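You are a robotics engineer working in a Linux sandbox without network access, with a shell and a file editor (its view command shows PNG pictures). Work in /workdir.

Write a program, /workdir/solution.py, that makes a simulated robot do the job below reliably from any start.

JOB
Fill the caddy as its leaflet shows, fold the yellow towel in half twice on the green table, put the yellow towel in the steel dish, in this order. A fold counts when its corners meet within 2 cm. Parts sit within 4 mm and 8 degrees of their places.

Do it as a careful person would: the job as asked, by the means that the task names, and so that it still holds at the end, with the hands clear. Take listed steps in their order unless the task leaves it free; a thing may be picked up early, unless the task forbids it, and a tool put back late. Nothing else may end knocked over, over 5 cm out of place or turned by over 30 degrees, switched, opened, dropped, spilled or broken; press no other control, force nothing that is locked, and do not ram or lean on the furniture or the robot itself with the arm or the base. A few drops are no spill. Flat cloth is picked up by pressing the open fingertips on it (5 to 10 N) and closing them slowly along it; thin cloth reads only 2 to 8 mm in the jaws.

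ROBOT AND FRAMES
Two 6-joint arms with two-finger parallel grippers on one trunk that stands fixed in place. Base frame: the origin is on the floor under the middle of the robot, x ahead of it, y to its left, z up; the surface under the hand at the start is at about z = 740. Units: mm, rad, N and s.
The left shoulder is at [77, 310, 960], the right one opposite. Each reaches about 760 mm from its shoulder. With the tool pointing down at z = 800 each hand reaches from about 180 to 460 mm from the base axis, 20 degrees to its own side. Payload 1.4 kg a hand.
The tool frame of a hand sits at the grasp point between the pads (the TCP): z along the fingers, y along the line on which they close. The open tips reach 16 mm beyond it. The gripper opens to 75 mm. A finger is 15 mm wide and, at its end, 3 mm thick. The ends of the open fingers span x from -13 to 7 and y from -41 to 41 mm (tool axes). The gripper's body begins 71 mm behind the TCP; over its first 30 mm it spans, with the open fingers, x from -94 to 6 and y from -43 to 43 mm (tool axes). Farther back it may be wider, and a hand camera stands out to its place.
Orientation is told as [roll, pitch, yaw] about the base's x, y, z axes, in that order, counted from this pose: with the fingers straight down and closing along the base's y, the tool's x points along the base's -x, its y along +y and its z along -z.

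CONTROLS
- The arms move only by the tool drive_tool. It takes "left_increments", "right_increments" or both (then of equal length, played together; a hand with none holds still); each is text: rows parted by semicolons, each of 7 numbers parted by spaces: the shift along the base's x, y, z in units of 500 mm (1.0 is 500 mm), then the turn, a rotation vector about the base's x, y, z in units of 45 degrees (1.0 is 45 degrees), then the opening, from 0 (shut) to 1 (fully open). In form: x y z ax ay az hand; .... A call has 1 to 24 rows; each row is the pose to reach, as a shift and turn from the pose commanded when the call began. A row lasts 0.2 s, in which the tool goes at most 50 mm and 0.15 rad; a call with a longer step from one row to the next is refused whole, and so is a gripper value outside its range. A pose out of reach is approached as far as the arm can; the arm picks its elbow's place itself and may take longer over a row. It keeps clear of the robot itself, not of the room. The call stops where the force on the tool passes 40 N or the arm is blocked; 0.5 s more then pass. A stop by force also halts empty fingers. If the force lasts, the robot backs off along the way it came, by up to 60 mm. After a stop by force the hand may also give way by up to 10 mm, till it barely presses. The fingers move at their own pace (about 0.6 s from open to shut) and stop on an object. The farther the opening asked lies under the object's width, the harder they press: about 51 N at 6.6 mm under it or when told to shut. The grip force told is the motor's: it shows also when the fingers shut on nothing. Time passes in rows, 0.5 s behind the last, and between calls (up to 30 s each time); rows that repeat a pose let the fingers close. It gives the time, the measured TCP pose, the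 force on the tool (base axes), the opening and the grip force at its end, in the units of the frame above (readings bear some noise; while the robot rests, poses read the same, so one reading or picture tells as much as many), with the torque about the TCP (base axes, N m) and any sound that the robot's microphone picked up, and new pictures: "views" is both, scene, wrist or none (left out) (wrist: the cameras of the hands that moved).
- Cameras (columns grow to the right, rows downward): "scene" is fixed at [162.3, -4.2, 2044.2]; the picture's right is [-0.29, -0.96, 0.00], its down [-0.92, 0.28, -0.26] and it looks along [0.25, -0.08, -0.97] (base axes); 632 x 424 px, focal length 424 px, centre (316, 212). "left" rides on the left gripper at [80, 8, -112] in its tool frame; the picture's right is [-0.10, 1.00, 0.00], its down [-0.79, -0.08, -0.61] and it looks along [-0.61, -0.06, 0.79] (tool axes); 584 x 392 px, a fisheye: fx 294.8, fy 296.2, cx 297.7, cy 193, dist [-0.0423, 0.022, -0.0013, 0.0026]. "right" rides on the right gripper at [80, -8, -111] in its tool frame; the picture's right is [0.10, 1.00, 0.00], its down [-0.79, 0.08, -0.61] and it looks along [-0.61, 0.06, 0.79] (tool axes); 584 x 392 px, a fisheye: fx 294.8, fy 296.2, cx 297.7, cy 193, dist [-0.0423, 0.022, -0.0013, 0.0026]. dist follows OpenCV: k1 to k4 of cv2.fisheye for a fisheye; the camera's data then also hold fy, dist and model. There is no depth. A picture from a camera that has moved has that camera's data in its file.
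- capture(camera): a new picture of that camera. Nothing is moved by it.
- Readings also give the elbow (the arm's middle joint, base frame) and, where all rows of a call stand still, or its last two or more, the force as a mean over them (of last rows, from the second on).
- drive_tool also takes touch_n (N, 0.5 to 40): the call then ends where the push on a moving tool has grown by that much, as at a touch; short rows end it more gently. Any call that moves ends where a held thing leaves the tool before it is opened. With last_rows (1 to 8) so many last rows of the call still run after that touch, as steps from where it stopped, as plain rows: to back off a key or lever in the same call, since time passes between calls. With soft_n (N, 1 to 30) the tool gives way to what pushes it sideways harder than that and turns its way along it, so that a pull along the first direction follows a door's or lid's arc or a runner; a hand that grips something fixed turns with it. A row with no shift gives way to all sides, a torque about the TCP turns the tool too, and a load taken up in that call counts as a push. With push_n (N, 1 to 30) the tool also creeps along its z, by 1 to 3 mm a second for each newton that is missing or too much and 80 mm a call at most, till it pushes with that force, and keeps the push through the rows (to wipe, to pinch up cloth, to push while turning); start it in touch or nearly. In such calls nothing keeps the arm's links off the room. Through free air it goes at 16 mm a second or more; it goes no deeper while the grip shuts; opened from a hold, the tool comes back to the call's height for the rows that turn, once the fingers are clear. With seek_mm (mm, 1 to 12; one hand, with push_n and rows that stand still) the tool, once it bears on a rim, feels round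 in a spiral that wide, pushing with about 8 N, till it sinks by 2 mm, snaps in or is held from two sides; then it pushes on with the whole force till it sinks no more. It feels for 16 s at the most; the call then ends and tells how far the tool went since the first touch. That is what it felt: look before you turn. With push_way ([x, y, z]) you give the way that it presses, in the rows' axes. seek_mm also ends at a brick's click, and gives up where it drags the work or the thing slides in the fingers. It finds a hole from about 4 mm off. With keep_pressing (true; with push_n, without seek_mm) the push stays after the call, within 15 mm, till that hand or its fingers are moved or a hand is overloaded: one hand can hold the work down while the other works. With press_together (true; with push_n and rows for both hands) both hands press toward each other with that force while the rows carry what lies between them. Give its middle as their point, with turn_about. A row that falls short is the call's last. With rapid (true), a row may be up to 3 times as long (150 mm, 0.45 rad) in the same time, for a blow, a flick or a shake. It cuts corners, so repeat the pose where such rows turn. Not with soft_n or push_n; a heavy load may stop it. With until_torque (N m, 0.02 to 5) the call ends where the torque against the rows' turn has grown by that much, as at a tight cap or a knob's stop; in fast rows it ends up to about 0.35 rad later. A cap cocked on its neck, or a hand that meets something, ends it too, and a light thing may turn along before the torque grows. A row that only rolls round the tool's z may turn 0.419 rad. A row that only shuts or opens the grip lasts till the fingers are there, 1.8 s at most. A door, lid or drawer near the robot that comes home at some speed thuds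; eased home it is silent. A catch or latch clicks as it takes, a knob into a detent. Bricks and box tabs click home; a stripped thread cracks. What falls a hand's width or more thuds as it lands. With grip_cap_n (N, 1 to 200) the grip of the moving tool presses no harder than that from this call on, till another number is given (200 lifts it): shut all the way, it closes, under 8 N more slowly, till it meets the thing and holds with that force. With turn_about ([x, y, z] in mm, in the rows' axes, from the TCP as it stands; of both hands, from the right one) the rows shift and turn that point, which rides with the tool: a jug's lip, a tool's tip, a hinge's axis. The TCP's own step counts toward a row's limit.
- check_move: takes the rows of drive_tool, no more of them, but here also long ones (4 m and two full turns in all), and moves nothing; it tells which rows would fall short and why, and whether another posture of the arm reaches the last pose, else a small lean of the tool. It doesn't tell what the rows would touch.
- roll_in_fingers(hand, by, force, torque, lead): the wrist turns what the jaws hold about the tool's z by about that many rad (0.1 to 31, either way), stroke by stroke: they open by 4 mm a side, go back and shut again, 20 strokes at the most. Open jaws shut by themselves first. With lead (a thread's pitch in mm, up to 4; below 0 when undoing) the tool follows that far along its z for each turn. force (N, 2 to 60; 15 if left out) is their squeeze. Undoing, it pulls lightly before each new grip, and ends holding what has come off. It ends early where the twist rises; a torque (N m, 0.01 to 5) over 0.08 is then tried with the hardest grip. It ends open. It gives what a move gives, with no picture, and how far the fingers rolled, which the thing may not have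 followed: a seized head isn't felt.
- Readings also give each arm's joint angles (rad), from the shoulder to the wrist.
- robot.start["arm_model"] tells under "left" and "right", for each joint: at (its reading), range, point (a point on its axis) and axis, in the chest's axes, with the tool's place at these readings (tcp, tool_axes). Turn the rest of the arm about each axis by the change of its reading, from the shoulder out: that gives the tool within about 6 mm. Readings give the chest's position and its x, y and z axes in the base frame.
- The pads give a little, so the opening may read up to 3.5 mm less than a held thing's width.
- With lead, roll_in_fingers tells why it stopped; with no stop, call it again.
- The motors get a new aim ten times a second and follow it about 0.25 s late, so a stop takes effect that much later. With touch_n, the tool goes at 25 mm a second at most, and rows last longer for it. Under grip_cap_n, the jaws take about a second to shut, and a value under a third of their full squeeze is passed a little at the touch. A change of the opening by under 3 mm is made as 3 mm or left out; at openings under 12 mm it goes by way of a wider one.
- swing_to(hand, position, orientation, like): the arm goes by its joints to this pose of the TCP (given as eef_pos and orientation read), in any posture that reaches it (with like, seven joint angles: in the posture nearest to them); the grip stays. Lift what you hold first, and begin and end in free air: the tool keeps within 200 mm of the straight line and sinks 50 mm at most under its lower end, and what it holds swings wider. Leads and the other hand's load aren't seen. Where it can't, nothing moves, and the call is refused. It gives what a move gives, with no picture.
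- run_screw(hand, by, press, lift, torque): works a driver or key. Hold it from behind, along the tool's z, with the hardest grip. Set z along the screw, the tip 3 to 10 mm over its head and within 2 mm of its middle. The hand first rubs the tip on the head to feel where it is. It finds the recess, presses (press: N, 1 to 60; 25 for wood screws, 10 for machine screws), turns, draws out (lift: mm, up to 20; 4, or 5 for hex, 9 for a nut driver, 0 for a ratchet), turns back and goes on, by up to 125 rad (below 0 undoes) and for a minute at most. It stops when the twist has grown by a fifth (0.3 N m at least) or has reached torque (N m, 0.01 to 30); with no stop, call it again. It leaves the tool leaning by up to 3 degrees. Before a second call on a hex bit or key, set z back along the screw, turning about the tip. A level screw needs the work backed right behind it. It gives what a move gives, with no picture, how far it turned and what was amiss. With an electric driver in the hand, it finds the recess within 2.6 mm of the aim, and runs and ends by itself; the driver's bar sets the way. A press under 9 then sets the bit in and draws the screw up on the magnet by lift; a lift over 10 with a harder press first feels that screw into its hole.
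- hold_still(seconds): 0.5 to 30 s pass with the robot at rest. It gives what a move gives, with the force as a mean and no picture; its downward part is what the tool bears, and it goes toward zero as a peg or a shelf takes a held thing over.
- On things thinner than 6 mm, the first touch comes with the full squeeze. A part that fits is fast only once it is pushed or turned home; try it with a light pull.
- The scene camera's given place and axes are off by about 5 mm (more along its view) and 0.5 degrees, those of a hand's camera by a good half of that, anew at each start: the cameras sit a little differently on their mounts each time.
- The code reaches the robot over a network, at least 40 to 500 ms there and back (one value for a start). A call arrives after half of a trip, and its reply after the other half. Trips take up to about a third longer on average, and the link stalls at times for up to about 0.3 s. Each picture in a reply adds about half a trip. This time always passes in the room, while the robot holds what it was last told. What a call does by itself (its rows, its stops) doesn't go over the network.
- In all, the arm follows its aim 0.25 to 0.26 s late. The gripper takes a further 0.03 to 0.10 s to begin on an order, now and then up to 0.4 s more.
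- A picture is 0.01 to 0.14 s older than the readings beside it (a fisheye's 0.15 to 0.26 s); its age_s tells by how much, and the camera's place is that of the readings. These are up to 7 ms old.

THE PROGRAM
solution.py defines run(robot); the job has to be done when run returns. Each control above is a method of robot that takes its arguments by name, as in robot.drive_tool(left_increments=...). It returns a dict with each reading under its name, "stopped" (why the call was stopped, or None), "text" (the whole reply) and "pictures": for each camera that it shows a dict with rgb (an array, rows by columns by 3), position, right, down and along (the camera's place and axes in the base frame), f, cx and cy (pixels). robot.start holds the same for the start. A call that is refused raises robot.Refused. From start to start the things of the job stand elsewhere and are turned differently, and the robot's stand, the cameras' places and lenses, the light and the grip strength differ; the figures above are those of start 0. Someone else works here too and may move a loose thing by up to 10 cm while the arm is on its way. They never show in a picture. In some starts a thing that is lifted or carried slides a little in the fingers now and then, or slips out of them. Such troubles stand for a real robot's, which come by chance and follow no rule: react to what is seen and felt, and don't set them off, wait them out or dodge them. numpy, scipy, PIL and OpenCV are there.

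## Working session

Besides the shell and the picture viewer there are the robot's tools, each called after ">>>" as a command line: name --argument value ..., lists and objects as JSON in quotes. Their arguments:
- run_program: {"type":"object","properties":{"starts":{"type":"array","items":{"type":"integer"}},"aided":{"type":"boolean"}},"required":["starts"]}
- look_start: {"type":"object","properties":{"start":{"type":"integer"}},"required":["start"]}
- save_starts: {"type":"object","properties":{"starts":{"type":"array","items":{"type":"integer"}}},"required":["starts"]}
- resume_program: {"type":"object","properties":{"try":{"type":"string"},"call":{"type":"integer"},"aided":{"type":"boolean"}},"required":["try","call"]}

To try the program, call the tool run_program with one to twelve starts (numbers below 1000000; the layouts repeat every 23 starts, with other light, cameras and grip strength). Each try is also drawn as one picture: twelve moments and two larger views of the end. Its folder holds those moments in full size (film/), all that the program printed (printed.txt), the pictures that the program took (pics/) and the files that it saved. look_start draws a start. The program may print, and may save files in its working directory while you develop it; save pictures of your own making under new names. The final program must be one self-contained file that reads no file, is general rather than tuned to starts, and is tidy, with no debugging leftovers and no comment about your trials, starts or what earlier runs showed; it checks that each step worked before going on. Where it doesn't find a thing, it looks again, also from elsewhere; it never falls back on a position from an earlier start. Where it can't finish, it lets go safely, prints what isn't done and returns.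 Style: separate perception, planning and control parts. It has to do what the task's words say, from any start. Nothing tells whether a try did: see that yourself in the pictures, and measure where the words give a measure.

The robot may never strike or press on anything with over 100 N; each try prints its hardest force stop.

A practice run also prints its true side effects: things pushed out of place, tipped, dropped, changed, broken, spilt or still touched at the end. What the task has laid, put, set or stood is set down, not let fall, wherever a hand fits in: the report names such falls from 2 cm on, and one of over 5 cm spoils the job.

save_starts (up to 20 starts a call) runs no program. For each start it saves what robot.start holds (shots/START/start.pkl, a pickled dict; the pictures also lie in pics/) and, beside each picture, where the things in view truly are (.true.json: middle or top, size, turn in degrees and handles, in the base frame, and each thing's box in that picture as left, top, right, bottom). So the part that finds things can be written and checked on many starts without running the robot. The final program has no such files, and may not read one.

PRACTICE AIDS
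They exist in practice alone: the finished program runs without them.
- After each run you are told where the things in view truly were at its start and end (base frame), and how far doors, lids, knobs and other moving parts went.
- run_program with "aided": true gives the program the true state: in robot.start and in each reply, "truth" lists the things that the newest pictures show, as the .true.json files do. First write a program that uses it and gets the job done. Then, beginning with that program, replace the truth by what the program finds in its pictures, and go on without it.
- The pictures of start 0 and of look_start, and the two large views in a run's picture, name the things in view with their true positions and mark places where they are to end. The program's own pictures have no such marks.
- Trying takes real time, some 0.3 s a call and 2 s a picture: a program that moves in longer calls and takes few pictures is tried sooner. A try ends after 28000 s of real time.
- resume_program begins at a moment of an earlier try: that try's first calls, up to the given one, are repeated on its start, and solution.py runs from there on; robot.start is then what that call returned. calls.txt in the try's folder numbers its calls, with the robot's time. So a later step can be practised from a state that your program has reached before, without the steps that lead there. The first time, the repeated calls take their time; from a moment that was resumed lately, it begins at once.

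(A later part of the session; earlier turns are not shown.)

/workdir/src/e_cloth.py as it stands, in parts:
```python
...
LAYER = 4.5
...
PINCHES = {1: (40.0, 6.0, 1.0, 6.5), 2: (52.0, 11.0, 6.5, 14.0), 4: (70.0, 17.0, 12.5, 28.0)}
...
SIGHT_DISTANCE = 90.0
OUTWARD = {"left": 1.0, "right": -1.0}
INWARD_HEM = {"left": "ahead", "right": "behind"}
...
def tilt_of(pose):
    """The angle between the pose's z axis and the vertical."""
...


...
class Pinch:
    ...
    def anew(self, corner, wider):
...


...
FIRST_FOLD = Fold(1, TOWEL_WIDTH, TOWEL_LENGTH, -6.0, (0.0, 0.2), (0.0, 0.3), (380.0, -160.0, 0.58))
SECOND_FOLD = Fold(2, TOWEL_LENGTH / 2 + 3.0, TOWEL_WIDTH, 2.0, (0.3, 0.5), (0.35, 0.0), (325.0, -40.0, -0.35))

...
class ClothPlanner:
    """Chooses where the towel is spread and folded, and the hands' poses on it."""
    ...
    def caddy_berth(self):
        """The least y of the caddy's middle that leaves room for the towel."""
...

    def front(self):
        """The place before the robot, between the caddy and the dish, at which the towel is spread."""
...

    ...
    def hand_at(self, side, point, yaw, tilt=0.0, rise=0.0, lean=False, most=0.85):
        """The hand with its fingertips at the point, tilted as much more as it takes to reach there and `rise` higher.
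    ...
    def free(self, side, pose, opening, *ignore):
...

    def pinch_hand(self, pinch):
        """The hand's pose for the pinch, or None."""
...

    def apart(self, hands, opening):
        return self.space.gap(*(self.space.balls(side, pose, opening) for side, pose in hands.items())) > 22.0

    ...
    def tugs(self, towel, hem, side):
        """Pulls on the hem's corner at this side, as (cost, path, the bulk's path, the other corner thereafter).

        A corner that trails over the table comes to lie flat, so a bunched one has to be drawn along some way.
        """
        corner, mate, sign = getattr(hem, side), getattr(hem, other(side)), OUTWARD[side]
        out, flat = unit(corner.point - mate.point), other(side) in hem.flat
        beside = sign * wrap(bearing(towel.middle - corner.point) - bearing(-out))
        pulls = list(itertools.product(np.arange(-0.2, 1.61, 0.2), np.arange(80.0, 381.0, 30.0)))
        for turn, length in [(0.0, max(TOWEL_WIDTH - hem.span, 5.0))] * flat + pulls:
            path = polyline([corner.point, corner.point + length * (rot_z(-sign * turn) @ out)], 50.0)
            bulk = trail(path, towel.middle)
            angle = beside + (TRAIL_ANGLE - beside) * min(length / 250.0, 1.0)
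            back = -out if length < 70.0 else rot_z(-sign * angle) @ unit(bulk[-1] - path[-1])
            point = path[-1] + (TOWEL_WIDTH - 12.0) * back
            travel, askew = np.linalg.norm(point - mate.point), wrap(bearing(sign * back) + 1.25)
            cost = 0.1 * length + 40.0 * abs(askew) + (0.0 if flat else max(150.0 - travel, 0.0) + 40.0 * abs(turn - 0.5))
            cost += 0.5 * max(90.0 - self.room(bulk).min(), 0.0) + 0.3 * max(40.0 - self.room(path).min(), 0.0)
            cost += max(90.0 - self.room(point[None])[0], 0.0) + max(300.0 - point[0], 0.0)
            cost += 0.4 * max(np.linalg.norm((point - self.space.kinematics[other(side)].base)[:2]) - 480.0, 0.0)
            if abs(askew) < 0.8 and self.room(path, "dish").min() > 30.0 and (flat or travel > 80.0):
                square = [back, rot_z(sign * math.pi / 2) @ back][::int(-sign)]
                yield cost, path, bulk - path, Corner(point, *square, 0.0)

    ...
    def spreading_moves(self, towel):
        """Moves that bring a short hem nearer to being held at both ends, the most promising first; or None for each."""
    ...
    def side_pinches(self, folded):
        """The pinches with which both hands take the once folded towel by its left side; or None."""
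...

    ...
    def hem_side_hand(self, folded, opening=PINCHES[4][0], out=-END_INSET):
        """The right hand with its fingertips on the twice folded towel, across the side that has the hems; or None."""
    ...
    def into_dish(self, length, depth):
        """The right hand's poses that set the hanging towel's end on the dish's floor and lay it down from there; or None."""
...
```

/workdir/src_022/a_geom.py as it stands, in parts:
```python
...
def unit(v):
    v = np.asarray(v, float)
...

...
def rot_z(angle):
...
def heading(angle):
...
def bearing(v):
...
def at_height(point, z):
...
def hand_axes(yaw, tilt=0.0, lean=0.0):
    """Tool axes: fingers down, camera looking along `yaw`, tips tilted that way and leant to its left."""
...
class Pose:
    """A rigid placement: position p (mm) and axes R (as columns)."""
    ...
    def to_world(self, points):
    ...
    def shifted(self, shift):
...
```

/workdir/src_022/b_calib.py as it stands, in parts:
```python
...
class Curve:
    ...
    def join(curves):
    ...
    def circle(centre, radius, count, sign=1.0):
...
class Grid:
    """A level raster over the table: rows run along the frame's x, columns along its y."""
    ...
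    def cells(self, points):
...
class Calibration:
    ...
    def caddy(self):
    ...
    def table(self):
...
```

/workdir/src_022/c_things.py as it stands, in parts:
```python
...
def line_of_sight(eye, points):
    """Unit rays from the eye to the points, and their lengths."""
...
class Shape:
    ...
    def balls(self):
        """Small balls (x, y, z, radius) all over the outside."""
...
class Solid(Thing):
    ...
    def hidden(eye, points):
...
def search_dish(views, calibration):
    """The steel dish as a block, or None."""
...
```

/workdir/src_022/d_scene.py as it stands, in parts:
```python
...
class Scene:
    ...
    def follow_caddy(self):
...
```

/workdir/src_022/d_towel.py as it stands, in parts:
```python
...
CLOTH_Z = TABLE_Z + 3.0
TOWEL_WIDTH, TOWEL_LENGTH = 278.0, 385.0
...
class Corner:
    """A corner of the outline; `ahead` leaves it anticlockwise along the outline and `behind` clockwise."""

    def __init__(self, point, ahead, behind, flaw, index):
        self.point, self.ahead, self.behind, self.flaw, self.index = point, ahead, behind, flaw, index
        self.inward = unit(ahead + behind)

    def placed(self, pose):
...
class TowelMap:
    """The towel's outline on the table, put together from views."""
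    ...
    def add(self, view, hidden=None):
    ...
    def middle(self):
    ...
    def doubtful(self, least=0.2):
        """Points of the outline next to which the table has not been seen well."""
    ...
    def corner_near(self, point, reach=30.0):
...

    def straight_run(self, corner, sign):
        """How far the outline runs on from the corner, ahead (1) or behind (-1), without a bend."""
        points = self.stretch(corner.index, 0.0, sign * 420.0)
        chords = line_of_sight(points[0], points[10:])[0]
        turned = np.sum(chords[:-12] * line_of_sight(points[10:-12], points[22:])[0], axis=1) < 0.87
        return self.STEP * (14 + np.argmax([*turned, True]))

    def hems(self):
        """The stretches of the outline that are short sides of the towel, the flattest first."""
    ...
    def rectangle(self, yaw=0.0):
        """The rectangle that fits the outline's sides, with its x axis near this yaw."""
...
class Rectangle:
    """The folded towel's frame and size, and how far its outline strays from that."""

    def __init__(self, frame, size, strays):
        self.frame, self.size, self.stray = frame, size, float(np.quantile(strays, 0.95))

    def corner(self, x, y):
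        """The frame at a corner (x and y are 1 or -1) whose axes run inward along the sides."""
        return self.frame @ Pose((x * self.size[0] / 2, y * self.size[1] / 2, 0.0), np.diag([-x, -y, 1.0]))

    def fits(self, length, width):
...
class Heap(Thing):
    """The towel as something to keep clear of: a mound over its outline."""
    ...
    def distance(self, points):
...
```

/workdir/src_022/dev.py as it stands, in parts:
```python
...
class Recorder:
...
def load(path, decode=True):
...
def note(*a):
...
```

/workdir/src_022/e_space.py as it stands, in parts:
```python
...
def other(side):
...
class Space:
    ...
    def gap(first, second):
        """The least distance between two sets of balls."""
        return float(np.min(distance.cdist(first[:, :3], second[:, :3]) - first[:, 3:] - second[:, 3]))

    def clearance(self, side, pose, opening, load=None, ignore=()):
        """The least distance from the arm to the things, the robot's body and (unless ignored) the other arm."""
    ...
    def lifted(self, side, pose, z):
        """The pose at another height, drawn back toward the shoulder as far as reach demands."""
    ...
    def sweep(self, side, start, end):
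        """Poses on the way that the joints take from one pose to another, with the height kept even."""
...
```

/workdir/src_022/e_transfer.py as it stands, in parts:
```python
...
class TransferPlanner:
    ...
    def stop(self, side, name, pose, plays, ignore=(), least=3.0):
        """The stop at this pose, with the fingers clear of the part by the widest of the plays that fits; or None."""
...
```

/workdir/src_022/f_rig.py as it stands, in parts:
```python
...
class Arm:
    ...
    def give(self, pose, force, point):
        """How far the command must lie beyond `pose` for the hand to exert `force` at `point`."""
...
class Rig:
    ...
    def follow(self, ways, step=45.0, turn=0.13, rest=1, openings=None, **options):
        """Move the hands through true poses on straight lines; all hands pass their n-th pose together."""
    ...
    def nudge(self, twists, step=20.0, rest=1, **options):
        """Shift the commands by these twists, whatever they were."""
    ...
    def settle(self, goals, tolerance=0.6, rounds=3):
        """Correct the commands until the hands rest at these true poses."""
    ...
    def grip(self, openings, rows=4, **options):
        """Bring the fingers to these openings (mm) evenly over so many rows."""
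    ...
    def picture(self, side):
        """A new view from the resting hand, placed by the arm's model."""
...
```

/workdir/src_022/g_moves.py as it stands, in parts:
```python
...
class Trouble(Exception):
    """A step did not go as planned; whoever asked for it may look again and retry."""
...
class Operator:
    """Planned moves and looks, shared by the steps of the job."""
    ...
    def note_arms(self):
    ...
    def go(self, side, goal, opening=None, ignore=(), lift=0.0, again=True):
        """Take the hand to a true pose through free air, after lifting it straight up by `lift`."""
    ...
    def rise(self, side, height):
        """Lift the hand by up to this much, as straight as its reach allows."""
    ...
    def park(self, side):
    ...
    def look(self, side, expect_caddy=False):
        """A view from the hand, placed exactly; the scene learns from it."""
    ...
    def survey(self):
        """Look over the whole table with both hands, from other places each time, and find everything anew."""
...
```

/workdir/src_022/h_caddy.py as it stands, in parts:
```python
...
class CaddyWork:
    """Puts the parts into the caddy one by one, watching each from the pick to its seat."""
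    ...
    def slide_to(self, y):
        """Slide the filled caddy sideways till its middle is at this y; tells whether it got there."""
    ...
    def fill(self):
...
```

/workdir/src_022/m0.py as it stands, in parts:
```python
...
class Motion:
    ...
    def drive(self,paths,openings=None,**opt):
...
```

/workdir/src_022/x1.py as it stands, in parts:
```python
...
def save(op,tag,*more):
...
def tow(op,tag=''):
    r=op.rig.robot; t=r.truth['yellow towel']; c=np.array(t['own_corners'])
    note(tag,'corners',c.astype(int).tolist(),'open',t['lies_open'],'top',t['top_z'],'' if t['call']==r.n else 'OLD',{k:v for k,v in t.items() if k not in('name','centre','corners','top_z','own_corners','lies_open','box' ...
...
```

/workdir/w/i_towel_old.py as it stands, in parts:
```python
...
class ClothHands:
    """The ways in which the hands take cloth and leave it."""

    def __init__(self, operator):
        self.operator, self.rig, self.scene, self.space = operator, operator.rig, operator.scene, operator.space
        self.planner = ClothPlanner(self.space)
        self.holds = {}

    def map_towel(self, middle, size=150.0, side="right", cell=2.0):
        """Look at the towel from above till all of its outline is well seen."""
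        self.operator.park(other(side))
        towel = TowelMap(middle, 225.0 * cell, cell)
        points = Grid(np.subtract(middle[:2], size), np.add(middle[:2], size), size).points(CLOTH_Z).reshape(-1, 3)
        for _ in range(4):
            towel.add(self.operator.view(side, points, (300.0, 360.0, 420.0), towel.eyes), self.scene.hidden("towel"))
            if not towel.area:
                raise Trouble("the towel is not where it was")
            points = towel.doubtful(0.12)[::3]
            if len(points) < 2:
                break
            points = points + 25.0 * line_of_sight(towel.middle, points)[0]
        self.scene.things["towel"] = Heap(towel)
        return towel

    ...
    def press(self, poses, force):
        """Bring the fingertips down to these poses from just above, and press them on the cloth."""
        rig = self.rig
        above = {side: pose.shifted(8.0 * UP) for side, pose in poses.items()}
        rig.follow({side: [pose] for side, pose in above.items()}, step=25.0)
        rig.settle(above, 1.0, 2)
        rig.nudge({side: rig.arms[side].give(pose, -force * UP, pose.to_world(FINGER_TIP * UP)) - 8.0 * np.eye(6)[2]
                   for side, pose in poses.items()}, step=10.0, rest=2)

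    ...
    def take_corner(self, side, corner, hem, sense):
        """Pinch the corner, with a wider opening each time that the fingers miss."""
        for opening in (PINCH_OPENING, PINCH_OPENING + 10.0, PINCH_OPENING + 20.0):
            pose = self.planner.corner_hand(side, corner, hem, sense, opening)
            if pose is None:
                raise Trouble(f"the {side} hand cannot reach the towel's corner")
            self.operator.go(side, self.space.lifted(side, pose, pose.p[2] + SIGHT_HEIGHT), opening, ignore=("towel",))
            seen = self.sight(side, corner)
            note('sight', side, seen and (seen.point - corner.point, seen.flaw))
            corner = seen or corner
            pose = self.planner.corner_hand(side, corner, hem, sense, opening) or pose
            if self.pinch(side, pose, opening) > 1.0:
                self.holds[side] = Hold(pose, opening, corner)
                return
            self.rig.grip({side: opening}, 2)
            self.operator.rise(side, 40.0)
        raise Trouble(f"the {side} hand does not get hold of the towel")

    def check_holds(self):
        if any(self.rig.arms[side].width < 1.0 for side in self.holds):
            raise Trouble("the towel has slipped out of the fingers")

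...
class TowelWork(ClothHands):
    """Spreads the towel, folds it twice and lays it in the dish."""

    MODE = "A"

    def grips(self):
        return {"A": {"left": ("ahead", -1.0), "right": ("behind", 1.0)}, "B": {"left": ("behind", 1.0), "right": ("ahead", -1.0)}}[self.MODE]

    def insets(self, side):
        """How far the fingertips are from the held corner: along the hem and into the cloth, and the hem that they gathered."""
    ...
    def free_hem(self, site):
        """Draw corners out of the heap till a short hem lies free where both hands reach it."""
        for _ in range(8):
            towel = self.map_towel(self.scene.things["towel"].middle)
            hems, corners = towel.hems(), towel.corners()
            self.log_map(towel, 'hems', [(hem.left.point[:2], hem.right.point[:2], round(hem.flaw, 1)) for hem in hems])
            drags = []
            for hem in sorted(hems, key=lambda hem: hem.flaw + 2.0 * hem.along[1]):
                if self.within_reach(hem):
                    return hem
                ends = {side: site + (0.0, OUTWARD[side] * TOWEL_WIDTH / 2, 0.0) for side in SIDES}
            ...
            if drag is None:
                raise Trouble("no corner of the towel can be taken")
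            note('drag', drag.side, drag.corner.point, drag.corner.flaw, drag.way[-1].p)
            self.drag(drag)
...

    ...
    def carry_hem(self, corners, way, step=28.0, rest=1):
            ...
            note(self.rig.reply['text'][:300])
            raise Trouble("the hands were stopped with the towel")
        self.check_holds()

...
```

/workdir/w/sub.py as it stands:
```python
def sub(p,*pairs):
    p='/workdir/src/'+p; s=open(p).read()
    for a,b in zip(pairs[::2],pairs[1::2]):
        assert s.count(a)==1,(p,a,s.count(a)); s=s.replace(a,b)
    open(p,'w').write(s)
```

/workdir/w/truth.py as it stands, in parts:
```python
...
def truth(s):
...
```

```bash
cd /workdir && PYTHONPATH=w python - <<'EOF'
from sub import sub
sub('d_towel.py','''    def __init__(self, point, ahead, behind, flaw, index):
''','''    def __init__(self, point, ahead, behind, flaw=0.0, index=0):
''','''    def __init__(self, frame, size, strays):
        self.frame, self.size, self.stray = frame, size, float(np.quantile(strays, 0.95))

    def corner(self, x, y):
        """The frame at a corner (x and y are 1 or -1) whose axes run inward along the sides."""
        return self.frame @ Pose((x * self.size[0] / 2, y * self.size[1] / 2, 0.0), np.diag([-x, -y, 1.0]))
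''','''    def __init__(self, frame, size, strays=0.0):
        self.frame, self.size, self.stray = frame, size, float(np.quantile(strays, 0.95))

    def corner_frame(self, x, y):
        """The frame at a corner (x and y are 1 or -1) whose axes run inward along the sides."""
        return self.frame @ Pose((x * self.size[0] / 2, y * self.size[1] / 2, 0.0), np.diag([-x, -y, 1.0]))

    def corner(self, x, y):
        frame = self.corner_frame(x, y)
        return Corner(frame.p, *frame.R.T[:2][::int(x * y)])

    def corners(self):
        return [self.corner(x, y) for x, y in ((-1, 1), (-1, -1), (1, -1), (1, 1))]
''')
sub('e_cloth.py','square = [back, rot_z','square = [-back, rot_z')
EOF
cat > src/i_towel.py <<'EOF'
from h_caddy import *  # build: drop

# ======================================================================================
# Control: taking and leaving cloth
# ======================================================================================


class Hold:
    """Cloth in a hand: the opening that gathered it, and toward which finger (1 or -1 along y) its edge lies."""

    def __init__(self, opening, edge, pinch=None):
        self.opening, self.edge, self.pinch = opening, edge, pinch


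class ClothHands:
    """The ways in which the hands take cloth and leave it."""

    def __init__(self, operator):
        self.operator, self.rig, self.scene, self.space = operator, operator.rig, operator.scene, operator.space
        self.planner = ClothPlanner(self.space)
        self.holds = {}

    def map_towel(self, middle, size=150.0, cell=2.0, z=CLOTH_Z):
        """Look at the towel from above till all of its outline is well seen."""
        self.operator.park("left")
        towel = TowelMap(middle, 225.0 * cell, cell, z)
        points = Grid(np.subtract(middle[:2], size), np.add(middle[:2], size), size).points(z).reshape(-1, 3)
        for _ in range(4):
            view = self.operator.view("right", points, (300.0, 360.0, 420.0), towel.eyes)
            towel.add(view, self.scene.hidden("towel", "dish"))
            if not towel.area:
                self.scene.lost.add("towel")
                raise Trouble("the towel is not where it was")
            points = towel.doubtful(0.12)[::3]
            if len(points) < 2:
                break
            points = points + 25.0 * line_of_sight(towel.middle, points)[0]
        self.scene.things["towel"] = Heap(towel)
        return towel

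    def sight(self, side, point, reach=30.0):
        """The corner near the point as the hand's own camera shows it now, in the arm's terms; or None."""
        view = self.operator.look(side)
        patch = TowelMap(point, 130.0, 1.0)
        patch.add(view, self.scene.hidden("towel"))
        seen = patch.corner_near(point, reach)
        return seen and seen.placed(view.slack)

    def hover(self, side, pose, opening):
        """Bring the hand to where its camera shows the cloth that it is to touch at this pose."""
        back = pose.shifted(-SIGHT_DISTANCE * pose.R[:, 2])
        above = self.space.lifted(side, back, back.p[2])
        self.operator.note_arms()
        if above is None or min(self.space.clearance(side, place, opening, ignore=("towel",)) for place in (pose, above)) < 3.0:
            raise Trouble(f"the {side} hand cannot get at the towel")
        self.operator.go(side, above, opening, ignore=("towel",))

    def press(self, poses, force):
        """Bring the fingertips down to these poses from just above, and press them on the cloth."""
        rig = self.rig
        above = {side: pose.shifted(8.0 * UP) for side, pose in poses.items()}
        if not rig.follow({side: [pose] for side, pose in above.items()}, step=25.0):
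            note('cut', rig.reply['text'][:260])
        rig.settle(above, 1.0, 2)
        rig.nudge({side: rig.arms[side].give(pose, -force * UP, pose.to_world(FINGER_TIP * UP)) - 8.0 * np.eye(6)[2]
                   for side, pose in poses.items()}, step=10.0, rest=2)

    def wipe(self, openings, still):
        """Bring the fingers to these openings slowly; one (1 or -1 along y; 0 for neither) stays where it is."""
        arms = self.rig.arms
        changes = {side: opening - arms[side].width for side, opening in openings.items()}
        shares = np.linspace(0.0, 1.0, 2 + round(max(map(abs, changes.values())) / 7.0))[1:]
        shifts = {side: -still[side] * changes[side] / 2 * unit(at_height(self.rig.hand(side).R[:, 1], 0.0))
                  for side in openings}
        done = self.rig.drive({side: [arms[side].aim.shifted(share * shifts[side]) for share in shares] for side in openings},
                              {side: list(arms[side].width + shares * changes[side]) for side in openings})
        if not done:
            self.rig.grip(openings, 2)
        return shifts

    def gather(self, side, pose, hold, force, least, most):
        """Gather the cloth under the open fingertips toward the inner one and lift it a little.

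        Tells whether the fingers then hold a thickness between the limits; if not, they put it back.
        """
        self.press({side: pose}, force)
        shift = self.wipe({side: 0.0}, {side: -hold.edge * (1.0 - least / hold.opening)})[side]
        self.rig.move(side, pose.shifted(shift + 15.0 * UP), step=12.0)
        self.holds[side] = hold
        note('pinch', side, hold.opening, force, 'tilt', tilt_of(pose) * 57, 'width', self.rig.arms[side].width)
        if least < self.rig.arms[side].width < most:
            return True
        self.leave({side: pose.shifted(shift)})
        return False

    def take_corner(self, pinch, reach=25.0):
        """Pinch the corner, wider and harder each time that the fingers miss."""
        side, (_, force, least, most) = pinch.side, PINCHES[pinch.layers]
        for attempt in range(3):
            pinch = pinch.anew(pinch.corner, 9.0 * attempt)
            pose = self.planner.pinch_hand(pinch)
            if pose is not None:
                self.hover(side, pose, pinch.opening)
                seen = self.sight(side, pinch.corner.point, reach)
                note('sight', side, seen and (seen.point - pinch.corner.point, round(seen.flaw, 1)))
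                if seen is None or seen.inward @ pinch.corner.inward < 0.8:
                    raise Trouble("the towel's corner is not where it was")
                pinch = pinch.anew(seen, 9.0 * attempt)
                pose = self.planner.pinch_hand(pinch)
            if pose is None:
                raise Trouble(f"the {side} hand cannot reach the towel's corner")
            hold = Hold(pinch.opening, -np.sign(pose.R[:, 1] @ pinch.across), pinch)
            if self.gather(side, pose, hold, force + 3.0 * attempt * (pinch.layers > 1), least, 40.0):
                return
        raise Trouble(f"the {side} hand does not get hold of the towel")

    def check_holds(self):
        if any(self.rig.arms[side].width < 1.0 for side in self.holds):
            raise Trouble("the towel has slipped out of the fingers")

    def lift_off(self, poses):
        self.rig.follow({side: [self.space.lifted(side, pose, pose.p[2] + rise) or pose for rise in (10.0, 45.0)]
                         for side, pose in poses.items()}, step=15.0)

    def leave(self, poses, force=3.0):
        """Set the held cloth down, and wipe what the fingers have gathered flat again toward its edge."""
        self.press(poses, force)
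        holds = {side: self.holds.pop(side) for side in poses}
        shifts = self.wipe({side: min(hold.opening + 12.0, FULL_OPENING) for side, hold in holds.items()},
                           {side: -hold.edge for side, hold in holds.items()})
        self.lift_off({side: pose.shifted(shifts[side]) for side, pose in poses.items()})

    def let_go(self):
        """Lower whatever cloth the hands still hold onto the table, open them and go up."""
        downs = {}
        for side in self.holds:
            hand = self.rig.hand(side)
            poses = (self.planner.hand_at(side, at_height(hand.p + shift, CLOTH_Z + 15.0), bearing(-hand.R[:, 0]), lean=True)
                     for shift in (0.3 * (hand.p[2] - CLOTH_Z - 40.0) * heading(0.0), np.zeros(3)))
            downs[side] = next((pose for pose in poses if self.planner.free(side, pose, 50.0)), hand)
        self.holds = {}
        if downs:
            self.rig.follow({side: [pose] for side, pose in downs.items()}, step=25.0)
            self.rig.grip({side: 50.0 for side in downs}, 3)
        for side in SIDES:
            if self.rig.hand(side).p[2] < TABLE_Z + 110.0:
                self.operator.rise(side, 60.0)

    def drag(self, drag):
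        """Take a corner and draw it along; it is left at the end, unless the other hand is to take its partner."""
        side = drag.pinch.side
        self.operator.park(other(side))
        self.take_corner(drag.pinch)
        self.rig.move(side, *drag.way[:-1], drag.way[-1].shifted(12.0 * UP), step=28.0)
        self.check_holds()
        if drag.partner is None:
            self.leave({side: drag.way[-1]})

    def haul(self, haul):
        """Take the heap by its middle and slide it along the table."""
        side = haul.side
        self.operator.park(other(side))
        self.hover(side, haul.first, 60.0)
        if not self.gather(side, haul.first, Hold(60.0, 0.0), 8.0, 1.0, 60.0):
            raise Trouble(f"the {side} hand does not get hold of the towel")
        self.rig.move(side, haul.last.shifted(15.0 * UP), haul.last.shifted(6.0 * UP), step=22.0)
        self.holds.pop(side)
        self.rig.grip({side: 55.0}, 3)
        self.operator.rise(side, 70.0)


# ======================================================================================
# Control: spreading, folding and stowing the towel
# ======================================================================================


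def line_between(corners, span):
    """The frame on the line from the "right" to the "left" corner, with y that way, and that line's length up to `span`."""
    across = at_height(corners["left"] - corners["right"], 0.0)
    span = min(np.linalg.norm(across), span + 3.0)
    height = (corners["left"][2] + corners["right"][2]) / 2
    return Pose(at_height(corners["right"] + span / 2 * unit(across), height), rot_z(bearing(across) - math.pi / 2)), span


class TowelWork(ClothHands):
    """Spreads the towel, folds it twice and lays it in the dish."""

    def __init__(self, operator):
        super().__init__(operator)
        self.tried = []

    def spread(self, towel):
        """Make one move toward holding a short hem in both hands; tells whether they now do."""
        for move in filter(None, self.planner.spreading_moves(towel)):
            kind = (type(move), getattr(move, "partner", None) is None)
            if not any(kind == before and np.linalg.norm(move.point - point) < 15.0 for before, point in self.tried):
                break
        else:
            self.tried = []
            raise Trouble("no corner of the towel can be taken")
        self.tried = self.tried[-3:] + [(kind, move.point)]
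        if isinstance(move, Haul):
            note('haul', move.side, move.first.p, move.last.p)
            self.haul(move)
            return False
        note('drag', move.pinch.side, move.pinch.hem, move.pinch.sense, move.pinch.corner.point, move.pinch.corner.flaw, move.way[-1].p, move.cost, move.partner)
        self.drag(move)
        if move.partner is not None:
            self.take_partner(other(move.pinch.side), move.partner)
        return move.partner is not None

    def take_partner(self, side, expected):
        """Find the other end of the hem that one hand holds, and take it with this one."""
        held, patch = self.rig.hand(other(side)).p, TowelMap(expected, 260.0, 2.0)
        points = Grid(expected[:2] - 70.0, expected[:2] + 70.0, 70.0).points(CLOTH_Z).reshape(-1, 3)
        for _ in range(2):
            patch.add(self.operator.view(side, points, (260.0, 320.0, 380.0), patch.eyes), self.scene.hidden("towel", "dish"))
            partner = patch.hem_end(held, INWARD_HEM[side])
            self.log_map(patch, 'partner', expected, partner and (partner.point, round(partner.flaw, 1)))
            if partner is not None:
                return self.take_corner(FIRST_FOLD.pinch(side, partner))
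        raise Trouble("the hem's other corner does not lie free")

    def hem_hands(self, line, span, *stop):
        return self.planner.hem_hands({side: self.holds[side].pinch for side in SIDES}, line, span, *stop)

    def carry_hem(self, line, span, way, step=25.0, rest=1):
        """Carry the held side through these places (ahead, height), counted from a line on the table."""
        stops = [self.hem_hands(line, span, *stop) for stop in way]
        if None in stops:
            raise Trouble("the hands cannot carry the towel there")
        if not self.rig.follow({side: [stop[side] for stop in stops] for side in SIDES}, step=step, rest=rest):
            note(self.rig.reply['text'][:300])
            raise Trouble("the hands were stopped with the towel")
        self.check_holds()

    def lift(self, fold, site):
        """Lift the held side off the table where it lies, and bring it over the site."""
        line, span = line_between({side: at_height(self.rig.hand(side).p, CLOTH_Z) for side in SIDES}, fold.span)
        for share in (0.3, 0.6, 1.0):
            if share == 1.0 or self.hem_hands(line.toward(site, share), fold.span, 0.0, 0.5 * share * fold.length):
                self.carry_hem(line.toward(site, share), fold.span, [(0.0, 0.5 * share * fold.length)], 30.0, 0)

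    def hang(self, fold, site, shake):
        self.carry_hem(site, fold.span, [fold.hang], 35.0, 3)
        if shake:
            beats = [site.R @ beat for beat in [(30.0, 0.0, 0.0), (-20.0, 0.0, -55.0)] * 4 + [(0.0, 0.0, 0.0)] * 6]
            self.rig.drive({side: [self.rig.arms[side].aim.shifted(beat) for beat in beats] for side in SIDES}, rapid=True)
        self.log('hang')

    def lay_out(self, site):
        """Lay the hanging towel out away from the robot, which leaves its other hem free."""
        far = next((far for far in (330.0, 310.0, 290.0, 270.0) if self.hem_hands(site, TOWEL_WIDTH, far, 12.0)), 240.0)
        self.carry_hem(site, TOWEL_WIDTH, [*FIRST_FOLD.drape, (far, 40.0), (far, 12.0)])
        self.holds = {}
        self.rig.grip({side: 50.0 for side in SIDES}, 4)
        self.lift_off({side: self.rig.hand(side) for side in SIDES})

    def lower_corners(self, line, span, reach):
        """The square corners near this line's ends, each as its own hand sees it."""
        found = {}
        for side in SIDES:
            seen = self.sight(side, line.to_world((0.0, OUTWARD[side] * span / 2, 0.0)), reach)
            note('lower', side, seen and (seen.point, round(seen.flaw, 1), line.R.T @ seen.inward * 10))
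            if seen is not None and seen.flaw < 3.0 and seen.inward @ line.R @ heading(-OUTWARD[side] * math.pi / 4) > 0.85:
                found[side] = seen.point
        return found

    def drape(self, fold, site):
        """Lay the hanging towel's lower half on the table and bring the held side back; gives the lower corners, or None."""
        self.carry_hem(site, fold.span, fold.drape)
        self.log('apex')
        self.carry_hem(site, fold.span, fold.back, 22.0, 0)
        corners = {}
        for shift in (0.0, -40.0):
            self.carry_hem(site, fold.span, [(80.0 + shift, 55.0)], 22.0)
            corners.update(self.lower_corners(site.shifted((shift + 10.0) * site.R[:, 0]), fold.span, 65.0))
            if len(corners) == 2:
                break
        self.log('near', False)
        if len(corners) == 2 and abs(np.linalg.norm(corners["left"] - corners["right"]) - fold.span) < 8.0 + 4.0 * fold.layers:
            return corners
        return None

    def lay_over(self, fold, corners):
        """Set the held side down on the lower corners; gives the line between those."""
        depth = np.mean([hold.pinch.depth for hold in self.holds.values()])
        self.carry_hem(*line_between(corners, fold.span), [(depth + 25.0, 30.0 + LAYER * fold.layers)], 15.0)
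        corners.update(self.lower_corners(*line_between(corners, fold.span), 15.0))
        line, span = line_between(corners, fold.span)
        hands = self.hem_hands(line, span, depth + fold.short, LAYER * (2 * fold.layers - 1) - 2.5, False)
        if hands is None:
            raise Trouble("the hands cannot set the towel down")
        self.log('before', False)
        self.leave(hands, 2.0 + fold.layers)
        self.log('left')
        return line

    def fold(self, fold):
        """Hang the towel by the side that the hands hold, lay its lower half on the table and bring that side back over it.

        Gives the line on which the corners meet; or None, if the towel could only be laid out flatter.
        """
        site = self.planner.site(fold)
        if site is None:
            raise Trouble("there is no room to fold the towel")
        note('site', site.p, bearing(site.R[:, 0]))
        sound = all(hold.pinch.corner.flaw < 1.8 * fold.layers and self.rig.arms[side].width < PINCHES[fold.layers][3]
                    for side, hold in self.holds.items())
        self.lift(fold, site)
        for attempt in range(2 * sound):
            self.hang(fold, site, attempt > 0)
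            corners = self.drape(fold, site)
            if corners is not None:
                return self.lay_over(fold, corners)
        if fold is not FIRST_FOLD:
            raise Trouble("the once folded towel does not hang straight")
        self.hang(fold, site, True)
        return self.lay_out(site)

    def measure(self, middle, yaw, z=CLOTH_Z):
        """The folded towel as a rectangle."""
        towel = self.map_towel(middle, 100.0, 1.5, z)
        folded = towel.rectangle(yaw)
        self.log_map(towel, 'rect', folded.frame.p, bearing(folded.frame.R[:, 0]), folded.size, round(folded.stray))
        return folded

    def take_side(self, folded):
        """Take both layers of the once folded towel at the ends of its left side."""
        pinches = self.planner.side_pinches(folded)
        if pinches is None:
            raise Trouble("the hands cannot take the folded towel's side")
        self.operator.park("left")
        self.take_corner(pinches["right"])
        self.take_corner(pinches["left"], 35.0)

    def find_dish(self):
        dish = self.scene.things["dish"].pose
        points = dish.to_world([(x, y, 15.0) for x in (-160.0, 0.0, 160.0) for y in (-130.0, 0.0, 130.0)])
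        views = []
        for _ in range(2):
            views.append(self.operator.view("right", points, (330.0, 380.0, 430.0), [view.camera.pose.p for view in views]))
        found = search_dish(views, self.scene.calibration)
        note('dish', dish.p, found and found.pose.p)
        if found is None:
            raise Trouble("the dish is not where it was")
        self.scene.things["dish"] = found

    def stow(self, folded, opening, force, out):
        """Take all layers of the twice folded towel by the side that has the hems, carry it to the dish and lay it in."""
        self.find_dish()
        pose = self.planner.hem_side_hand(folded, opening, out)
        way = pose and self.planner.into_dish(folded.size[1], opening / 2 - out)
        if way is None:
            raise Trouble("the right hand cannot bring the towel to the dish")
        self.hover("right", pose, opening)
        pose = self.operator.look("right").slack @ pose
        if not self.gather("right", pose, Hold(opening, -1.0), force, *PINCHES[4][2:]):
            raise Trouble("the right hand does not get hold of all the layers")
        self.log('pinched')
        hand = self.rig.hand("right")
        high = self.space.lifted("right", hand.shifted(60.0 * folded.frame.R[:, 1]), way[0].p[2])
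        self.rig.move("right", hand.toward(high, 0.5).shifted(20.0 * UP), high, step=20.0)
        self.log('lifted')
        self.rig.move("right", *self.space.sweep("right", high, way[0]), step=25.0, rest=3)
        self.check_holds()
        self.log('over')
        self.rig.move("right", *way[1:-1], step=14.0)
        self.log('laid')
        self.leave({"right": way[-1]}, 4.0)
EOF
PYTHONPATH=w python - <<'EOF'
from sub import sub
sub('d_towel.py','''    def straight_run(self, corner, sign):''','''    def hem_end(self, held, hem):
        """The corner whose hem, "ahead" or "behind", runs straight to a hand that holds its other end; or None."""
        for corner in self.corners():
            toward = at_height(held - corner.point, 0.0)
            if corner.flaw < 3.5 and 190.0 < np.linalg.norm(toward) < TOWEL_WIDTH and getattr(corner, hem) @ unit(toward) > 0.85:
                return corner
        return None

    def straight_run(self, corner, sign):''')
EOF
cat > src/x2.py <<'EOF'
"""dev-only: towel experiments"""
from i_towel import *
from x1 import ticket,save,resume,tow
import dev,pickle,os,traceback
def top(op,M,tag):
    c=np.array(op.rig.robot.truth['yellow towel']['own_corners']); n=op.rig.robot.n
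    im=np.nan_to_num(M.rgb).clip(0,255).astype(np.uint8)[::-1,::-1,::-1].copy(); px=lambda q:(int(M.grid.shape[1]-1-M.grid.cells(q)[1]),int(M.grid.shape[0]-1-M.grid.cells(q)[0]))
    for i,q in enumerate(c): cv2.circle(im,px(q),1,(0,0,255),-1); cv2.putText(im,str(i),(px(q)[0]+(-12,4,4,-12)[i],px(q)[1]+(12,-3,12,-3)[i]),0,.35,(0,0,255),1)
    for q in M.corners()[:5] if tag!='rect' else (): cv2.putText(im,'%.1f'%q.flaw,(px(q.point-30*q.inward)[0]-10,px(q.point-30*q.inward)[1]+4),0,.4,(255,255,255),1)
    o=px(M.middle) if M.area else (130,130); o=np.clip(o,130,M.grid.shape[0]-130); cv2.imwrite(f'top_{n:03d}_{tag}.png',im[o[1]-130:o[1]+130,o[0]-130:o[0]+130]); pickle.dump((M.grid,M.rgb,M.quality,M.bare,c),open(f'map_{n:03d}.pkl','wb'))
def stack(c,yaw=0.):
    """corner offsets in a frame of this yaw, lowest first"""
    c=np.array(c); i=lambda v:str(np.round(v).astype(int).tolist()).replace(' ',''); R=rot_z(-yaw)
    if distance.pdist(c[:,:2]).max()<120:
        k=np.argsort(c[:,2]); c=c[k]; return 'four '+''.join(map(str,k))+i(c[0])+' '+' '.join(i(R@(q-c[0])) for q in c[1:])+' max %.0f'%distance.pdist(c[:,:2]).max()
    out=[]
    for pair in sorted(((0,1),(2,3)),key=lambda p:-(R@c[p[0]])[1]):
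        a,b=sorted(c[list(pair)],key=lambda q:q[2]); out.append(i(a)+i(R@(b-a)))
    return 'pairs '+' '.join(out)
class Dev(TowelWork):
    yaw=0.
    def corners(s): return s.rig.robot.truth['yellow towel']['own_corners']
    def st(s): return stack(s.corners(),s.yaw)
    def log(s,tag,shoot=True):
        if shoot:
            for k in SIDES: s.rig.picture(k)
        t=s.rig.robot.truth['yellow towel']
        note(tag,s.st(),'' if t['call']==s.rig.robot.n else 'OLD','tips',*[s.rig.hand(k).to_world(19*UP).round() for k in s.holds])
    def log_map(s,M,tag,*more):
        top(s.operator,M,tag); note(tag,s.st() if tag=='rect' else np.array(s.corners()).astype(int)[:,:2].tolist(),*more)
    def lift(s,fold,site): s.yaw=bearing(site.R[:,0]); super().lift(fold,site)
    def watch(s,p):
        P=s.planner.hand_at('left',at_height(p,900),-math.pi/2+.3,lean=True)
        try: s.operator.go('left',Pose(P.p,hand_axes(-math.pi/2+.3,.75)),75.)
        except Exception as e: note('nowatch',e)
def first(T,rounds=8):
    op=T.operator
    for k in range(rounds):
        try:
            M=T.map_towel(T.scene.things['towel'].middle); T.log_map(M,'hems',[(h.left.point[:2],h.right.point[:2],round(h.flaw,1),h.flat) for h in M.hems()])
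            line=T.spread(M) and T.fold(FIRST_FOLD)
            if line:
                F=T.measure(line.to_world((96,0,0)),T.yaw); print('f1',op.rig.robot.n,T.st()); save(op,'f1',F); return F
        except Trouble as e: print('TROUBLE',e,op.rig.robot.n); note('TROUBLE',e); T.let_go()
    raise Trouble('no fold')
def second(T,F):
    T.yaw=bearing(F.frame.R[:,0]); SECOND_FOLD.span=F.size[0]; T.take_side(F); T.log('both'); line=T.fold(SECOND_FOLD)
    F=T.measure(line.to_world((70,0,0)),T.yaw); print('f2',T.rig.robot.n,T.st()); save(T.operator,'f2',F); return F
def third(T,F,*how):
    T.yaw=bearing(F.frame.R[:,0]); T.stow(F,*how); T.yaw=-math.pi/2; F=T.measure(T.scene.things['dish'].pose.p,T.yaw,750.); print('dish',how,T.st())
def guard(T,f):
    try: f()
    except Trouble as e: print('TROUBLE',e,T.rig.robot.n,T.st()); note('TROUBLE',e)
def main(robot,*how):
    robot=dev.Recorder(robot); op=Operator(robot); op.survey(); work=CaddyWork(op); note('lost',op.scene.lost,'V',how)
    ok=work.fill(); print('filled',ok,robot.n)
    if not ok: return
    T=Dev(op); y=T.planner.caddy_berth()
    if y>op.calibration.caddy.p[1]: print('slid',work.slide_to(y))
    save(op,'caddy'); guard(T,lambda:third(T,second(T,first(T)),*how))
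EOF
rm src/x3.py
cat > w/fake.py <<'EOF'
"""offline smoke test of sites"""
import sys,os,glob,time; sys.path.insert(0,'/workdir/w'); sys.path.insert(0,'/workdir/src'); os.chdir('/tmp/rp')
from x2 import *
np.set_printoptions(precision=0,suppress=True,linewidth=200); seen=set()
for r in sorted(glob.glob('/workdir/runs/0[12][289]*/state_caddy.pkl'),reverse=True):
    n=int(r.split('start')[1].split('/')[0])
    if n%23 in seen: continue
    seen.add(n%23); op=pickle.load(open(r,'rb'))[0]; C=ClothPlanner(op.space); y=C.caddy_berth(); cal=op.calibration
    if y>cal.caddy.p[1]: cal.state[cal.CADDY][1]=y; op.scene.follow_caddy()
    t=time.time(); S=[C.site(f) for f in (FIRST_FOLD,SECOND_FOLD)]; w=C.into_dish(198,43)
    print(n,n%23,'caddy',cal.caddy.p[:2],'dish',op.scene.things['dish'].pose.p[:2],'front',C.front()[:2],*[s and (s.p[:2],round(bearing(s.R[:,0]),2)) for s in S],w and round(tilt_of(w[-1]),2),'%.0fs'%(time.time()-t))
EOF
python w/fake.py
```

```text
57 11 caddy [330. 325.] dish [ 429. -437.] front [350. -50.] None None 0.0 3s
56 10 caddy [287. 270.] dish [ 392. -486.] front [350. -50.] None None 0.0 3s
55 9 caddy [245. 270.] dish [ 288. -541.] front [350. -50.] None None 0.0 3s
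54 8 caddy [274. 270.] dish [ 340. -492.] front [350. -50.] None None 0.0 3s
53 7 caddy [309. 258.] dish [ 386. -585.] front [350. -52.] None None 0.0 4s
52 6 caddy [276. 270.] dish [ 348. -490.] front [350. -50.] None None 0.0 3s
51 5 caddy [374. 257.] dish [ 381. -587.] front [350. -53.] None None 0.0 3s
50 4 caddy [277. 270.] dish [ 391. -529.] front [350. -50.] None None 0.0 3s
49 3 caddy [273. 209.] dish [ 298. -639.] front [ 350. -101.] None None 0.0 2s
48 2 caddy [289. 376.] dish [ 387. -394.] front [350. -50.] None None 0.0 3s
47 1 caddy [308. 257.] dish [ 382. -588.] front [350. -53.] None None 0.0 3s
46 0 caddy [340. 270.] dish [ 450. -531.] front [364. -50.] None None 0.0 4s
45 22 caddy [292. 270.] dish [ 387. -536.] front [350. -50.] None None 0.0 4s
44 21 caddy [286. 270.] dish [ 385. -536.] front [350. -50.] None None 0.0 4s
43 20 caddy [273. 270.] dish [ 389. -528.] front [350. -50.] None None 0.0 3s
41 18 caddy [354. 282.] dish [ 401. -431.] front [350. -50.] None None 0.0 4s
40 17 caddy [379. 211.] dish [ 392. -638.] front [350. -99.] None None 0.0 3s
39 16 caddy [345. 297.] dish [ 432. -443.] front [356. -50.] None None 0.0 4s
36 13 caddy [291. 270.] dish [ 350. -531.] front [350. -50.] None None 0.0 3s
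35 12 caddy [308. 223.] dish [ 418. -626.] front [350. -87.] None None 0.0 4s
```

```bash
cd /workdir && cat > w/r3.py <<'EOF'
import sys,os,glob,time; sys.path.insert(0,'/workdir/w'); sys.path.insert(0,'/workdir/src'); os.chdir('/tmp/rp')
from x2 import *
np.set_printoptions(precision=0,suppress=True,linewidth=200)
op=pickle.load(open('/workdir/runs/022_start54/state_caddy.pkl','rb'))[0]; C=ClothPlanner(op.space); sp=op.space
def show(fold,x,y,yaw):
    size=np.array([fold.length/2+3,fold.span]); line=Pose((x,y,CLOTH_Z),rot_z(yaw)); F=Rectangle(line.shifted(size[0]/2*line.R[:,0]),size)
    P={s:fold.pinch(s,F.corner(-1,OUTWARD[s])) for s in SIDES}; out=[]
    for st in [(10,2,False),(55,2,False),fold.hang,*fold.drape,*fold.back]:
        H={}
        for s,p in P.items():
            pt=line.to_world((st[0],OUTWARD[s]*(fold.span/2-p.inset-1.5),st[1])); lean=len(st)==2
            H[s]=C.hand_at(s,pt,bearing(-OUTWARD[s]*line.R[:,1])+p.toe,p.tilt,0 if lean else 45,lean,1.1)
        out.append('/'.join('--' if h is None else '%.1f'%tilt_of(h)+('' if C.free(s,h,0) else '!') for s,h in H.items())+('' if None in H.values() else ' g%.0f'%sp.gap(*(sp.balls(s,h,10) for s,h in H.items()))))
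    if fold is FIRST_FOLD:
        Q={s:SECOND_FOLD.pinch(s,F.corner(OUTWARD[s],1)) for s in SIDES}; H={s:C.pinch_hand(p) for s,p in Q.items()}
        out.append('f2 '+'/'.join('--' if h is None else '%.1f'%tilt_of(h) for h in H.values())+('' if None in H.values() else ' g%.0f'%sp.gap(*(sp.balls(s,h,52) for s,h in H.items()))))
    print(x,y,yaw,' | '.join(out))
if __name__=='__main__':
    for a in ((380,-160,.58),(380,-120,.58),(400,-140,.58),(380,-160,.5)): show(FIRST_FOLD,*a)
    for a in ((325,-40,-.35),(325,-40,-.15),(325,-40,-.5),(325,0,-.35),(360,-40,-.35),(325,-80,-.35)): show(SECOND_FOLD,*a)
EOF
python w/r3.py
```

```text
380 -160 0.58 0.0/0.2 g49 | 0.0/0.2 g49 | 0.8/0.5 g120 | 0.6/0.5 g104 | 0.4/0.4 g78 | 0.3/0.5 g59 | 0.2/0.3 g52 | 0.0/0.2 g53 | f2 0.3/0.5 g22
380 -120 0.58 0.0/0.2 g49 | 0.0/0.2 g49 | 0.7/0.6 g118 | 0.6/0.5 g105 | 0.4/0.4 g73 | 0.2/0.5 g56 | 0.0/0.4 g44 | 0.0/0.2 g47 | f2 0.3/0.5 g22
400 -140 0.58 0.0/0.2 g49 | 0.0/0.2 g49 | 0.8/0.6 g121 | 0.6/0.5 g103 | 0.4/0.4 g77 | 0.3/0.6 g64 | 0.2/0.4 g50 | 0.0/0.2 g48 | f2 0.3/0.5 g22
380 -160 0.5 0.0/0.2 g49 | 0.0/0.2 g49 | 0.8/0.6 g121 | 0.6/0.5 g109 | 0.4/0.4 g78 | 0.4/0.5 g67 | 0.2/0.3 g59 | 0.1/0.2 g56 | f2 0.3/0.5 g17
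325 -40 -0.35 0.3/0.5 g17 | 0.3/0.5 g17 | 0.4/0.5 g23 | 0.3/0.5 g20 | 0.3/0.5 g20 | 0.4/0.5 g25 | 0.3/0.5 g17 | 0.3/0.5 g17
325 -40 -0.15 0.3/0.5 g17 | 0.3/0.5 g17 | 0.3/0.5 g21 | 0.3/0.5 g17 | 0.3/0.5 g17 | 0.4/0.5 g23 | 0.3/0.5 g17 | 0.3/0.5 g17
325 -40 -0.5 0.3/0.5 g17 | 0.3/0.5 g17 | 0.4/0.5 g23 | 0.4/0.5 g21 | 0.4/0.5 g21 | 0.5/0.5 g27 | 0.4/0.5 g21 | 0.3/0.5 g17
325 0 -0.35 0.3/0.5 g17 | 0.3/0.5 g17 | 0.4/0.5 g22 | 0.3/0.5 g20 | 0.3/0.5 g17 | 0.4/0.5 g23 | 0.3/0.5 g17 | 0.3/0.5 g17
360 -40 -0.35 0.3/0.5 g17 | 0.3/0.5 g17 | 0.4/0.5 g25 | 0.4/0.5 g22 | 0.4/0.5 g24 | 0.5/0.5 g29 | 0.4/0.5 g23 | 0.3/0.5 g17
325 -80 -0.35 0.3/0.5 g17 | 0.3/0.5 g17 | 0.4/0.5 g24 | 0.4/0.5 g23 | 0.4/0.5 g23 | 0.5/0.5 g31 | 0.4/0.5 g22 | 0.3/0.5 g17
```

```bash
cd /workdir && cat > w/r4.py <<'EOF'
import sys; sys.path.insert(0,'/workdir/w')
from r3 import *
def pair(H,op):
    a,b=(sp.balls(s,H[s],op) for s in SIDES); D=distance.cdist(a[:,:3],b[:,:3])-a[:,3:]-b[:,3]
    la,lb=a[:,3]>30,b[:,3]>30
    return '%3.0f %3.0f %3.0f'%(D[~la][:,~lb].min(),min(D[la][:,~lb].min(),D[~la][:,lb].min()),D[la][:,lb].min())
line=Pose((325,-40,CLOTH_Z),rot_z(-.35))
print('hand-hand hand-link link-link')
for toe in (.0,.35):
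  for tl in (.3,.4,.5,.6):
    row=[]
    for tr in (.3,.4,.5,.6):
        H={s:C.hand_at(s,line.to_world((30,OUTWARD[s]*(97-i-1.5),10)),-.35-OUTWARD[s]*math.pi/2+t,k,45) for s,i,t,k in (('left',20+26*math.sin(toe),toe,tl),('right',20,0,tr))}
        row.append(pair(H,10))
    print(toe,tl,' | '.join(row))
line=Pose((380,-160,CLOTH_Z),rot_z(.58))
for tr in (0,.1,.2):
    H={s:C.hand_at(s,line.to_world((30,OUTWARD[s]*(139-i-1.5),10)),.58-OUTWARD[s]*math.pi/2+t,k,45) for s,i,t,k in (('left',16,0,0),('right',22,-.3,tr))}; print('f1',tr,pair(H,10))
EOF
python w/r4.py; grep -h "other arm" -r runs/023_start54/dbg.txt runs/023_start54/calls.txt | head -3; python - <<'EOF'
import sys; sys.path.insert(0,'/workdir/src'); import dev
for l in dev.load('/workdir/runs/023_start54/log.pkl',False):
    if l[0] in(352,): print([x for x in l[3]['text'].split('\n') if 'arm' in x or 'reach' in x][:3])
EOF
```

```text
hand-hand hand-link link-link
0.0 0.3  11  45  58 |  23  55  78 |  34  67  98 |  44  78 113
0.0 0.4  23  55  78 |  34  68  99 |  46  80 114 |  56  91 126
0.0 0.5  34  67  99 |  46  80 114 |  56  93 127 |  67 104 140
0.0 0.6  44  78 112 |  56  91 126 |  67 104 140 |  78 116 152
0.35 0.3  -7  28  47 |   5  41  67 |  15  53  87 |  26  65 105
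0.35 0.4   4  38  66 |  15  51  86 |  27  64 104 |  38  76 117
0.35 0.5  16  50  85 |  26  62 104 |  38  75 117 |  50  88 130
0.35 0.6  28  62 103 |  38  74 116 |  50  87 129 |  62 100 142
f1 0  28  58  41
f1 0.1  38  59  58
f1 0.2  49  60  73
['left hand out of reach, approached as far as the arm can: row 20 (row 20: the arm would meet the other arm; short by 6.0 mm and 0.017 rad)']
```

```bash
cd /workdir && PYTHONPATH=w python - <<'EOF'
from sub import sub
sub('e_space.py','''        """The least distance between two sets of balls."""
        return float(np.min(distance.cdist(first[:, :3], second[:, :3]) - first[:, 3:] - second[:, 3]))
''','''        """The least distance between two arms' balls, less the berth that the robot itself gives their links."""
        radii = [balls[:, 3] + 14.0 * (balls[:, 3] > 30.0) for balls in (first, second)]
        return float(np.min(distance.cdist(first[:, :3], second[:, :3]) - radii[0][:, None] - radii[1]))
''')
sub('e_cloth.py','for side, pose in hands.items())) > 22.0','for side, pose in hands.items())) > 18.0','2.0, (0.3, 0.5), (0.35, 0.0)','2.0, (0.4, 0.5), (0.35, 0.0)')
EOF
python w/fake.py
```

```text
57 11 caddy [330. 325.] dish [ 429. -437.] front [350. -50.] (array([ 380., -160.]), 0.58) (array([325., -40.]), -0.35) 0.0 0s
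56 10 caddy [287. 270.] dish [ 392. -486.] front [350. -50.] (array([ 380., -160.]), 0.58) (array([325., -40.]), -0.35) 0.0 0s
55 9 caddy [245. 270.] dish [ 288. -541.] front [350. -50.] (array([ 360., -180.]), 0.58) (array([325., -40.]), -0.35) 0.0 0s
54 8 caddy [274. 270.] dish [ 340. -492.] front [350. -50.] (array([ 380., -160.]), 0.58) (array([325., -40.]), -0.35) 0.0 0s
53 7 caddy [309. 258.] dish [ 386. -585.] front [350. -52.] (array([ 380., -160.]), 0.58) (array([325., -40.]), -0.35) 0.0 0s
52 6 caddy [276. 270.] dish [ 348. -490.] front [350. -50.] (array([ 380., -160.]), 0.58) (array([325., -40.]), -0.35) 0.0 0s
51 5 caddy [374. 257.] dish [ 381. -587.] front [350. -53.] (array([ 380., -160.]), 0.58) (array([325., -60.]), -0.35) 0.0 0s
50 4 caddy [277. 270.] dish [ 391. -529.] front [350. -50.] (array([ 380., -160.]), 0.58) (array([325., -40.]), -0.35) 0.0 0s
49 3 caddy [273. 209.] dish [ 298. -639.] front [ 350. -101.] (array([ 360., -180.]), 0.5) (array([325., -60.]), -0.35) 0.0 0s
48 2 caddy [289. 376.] dish [ 387. -394.] front [350. -50.] (array([ 380., -120.]), 0.66) (array([325., -40.]), -0.35) 0.0 0s
47 1 caddy [308. 257.] dish [ 382. -588.] front [350. -53.] (array([ 360., -180.]), 0.58) (array([325., -40.]), -0.35) 0.0 0s
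46 0 caddy [340. 270.] dish [ 450. -531.] front [364. -50.] (array([ 380., -160.]), 0.58) (array([345., -40.]), -0.35) 0.0 0s
45 22 caddy [292. 270.] dish [ 387. -536.] front [350. -50.] (array([ 380., -160.]), 0.58) (array([325., -40.]), -0.35) 0.0 0s
44 21 caddy [286. 270.] dish [ 385. -536.] front [350. -50.] (array([ 380., -160.]), 0.58) (array([325., -40.]), -0.35) 0.0 0s
43 20 caddy [273. 270.] dish [ 389. -528.] front [350. -50.] (array([ 380., -160.]), 0.58) (array([325., -40.]), -0.35) 0.0 0s
41 18 caddy [354. 282.] dish [ 401. -431.] front [350. -50.] (array([ 380., -140.]), 0.58) (array([325., -40.]), -0.35) 0.0 0s
40 17 caddy [379. 211.] dish [ 392. -638.] front [350. -99.] (array([ 380., -180.]), 0.58) (array([325., -60.]), -0.51) 0.0 0s
39 16 caddy [345. 297.] dish [ 432. -443.] front [356. -50.] (array([ 380., -160.]), 0.58) (array([345., -40.]), -0.35) 0.0 0s
36 13 caddy [291. 270.] dish [ 350. -531.] front [350. -50.] (array([ 380., -160.]), 0.58) (array([325., -40.]), -0.35) 0.0 0s
35 12 caddy [308. 223.] dish [ 418. -626.] front [350. -87.] (array([ 380., -160.]), 0.58) (array([325., -40.]), -0.35) 0.0 0s
```

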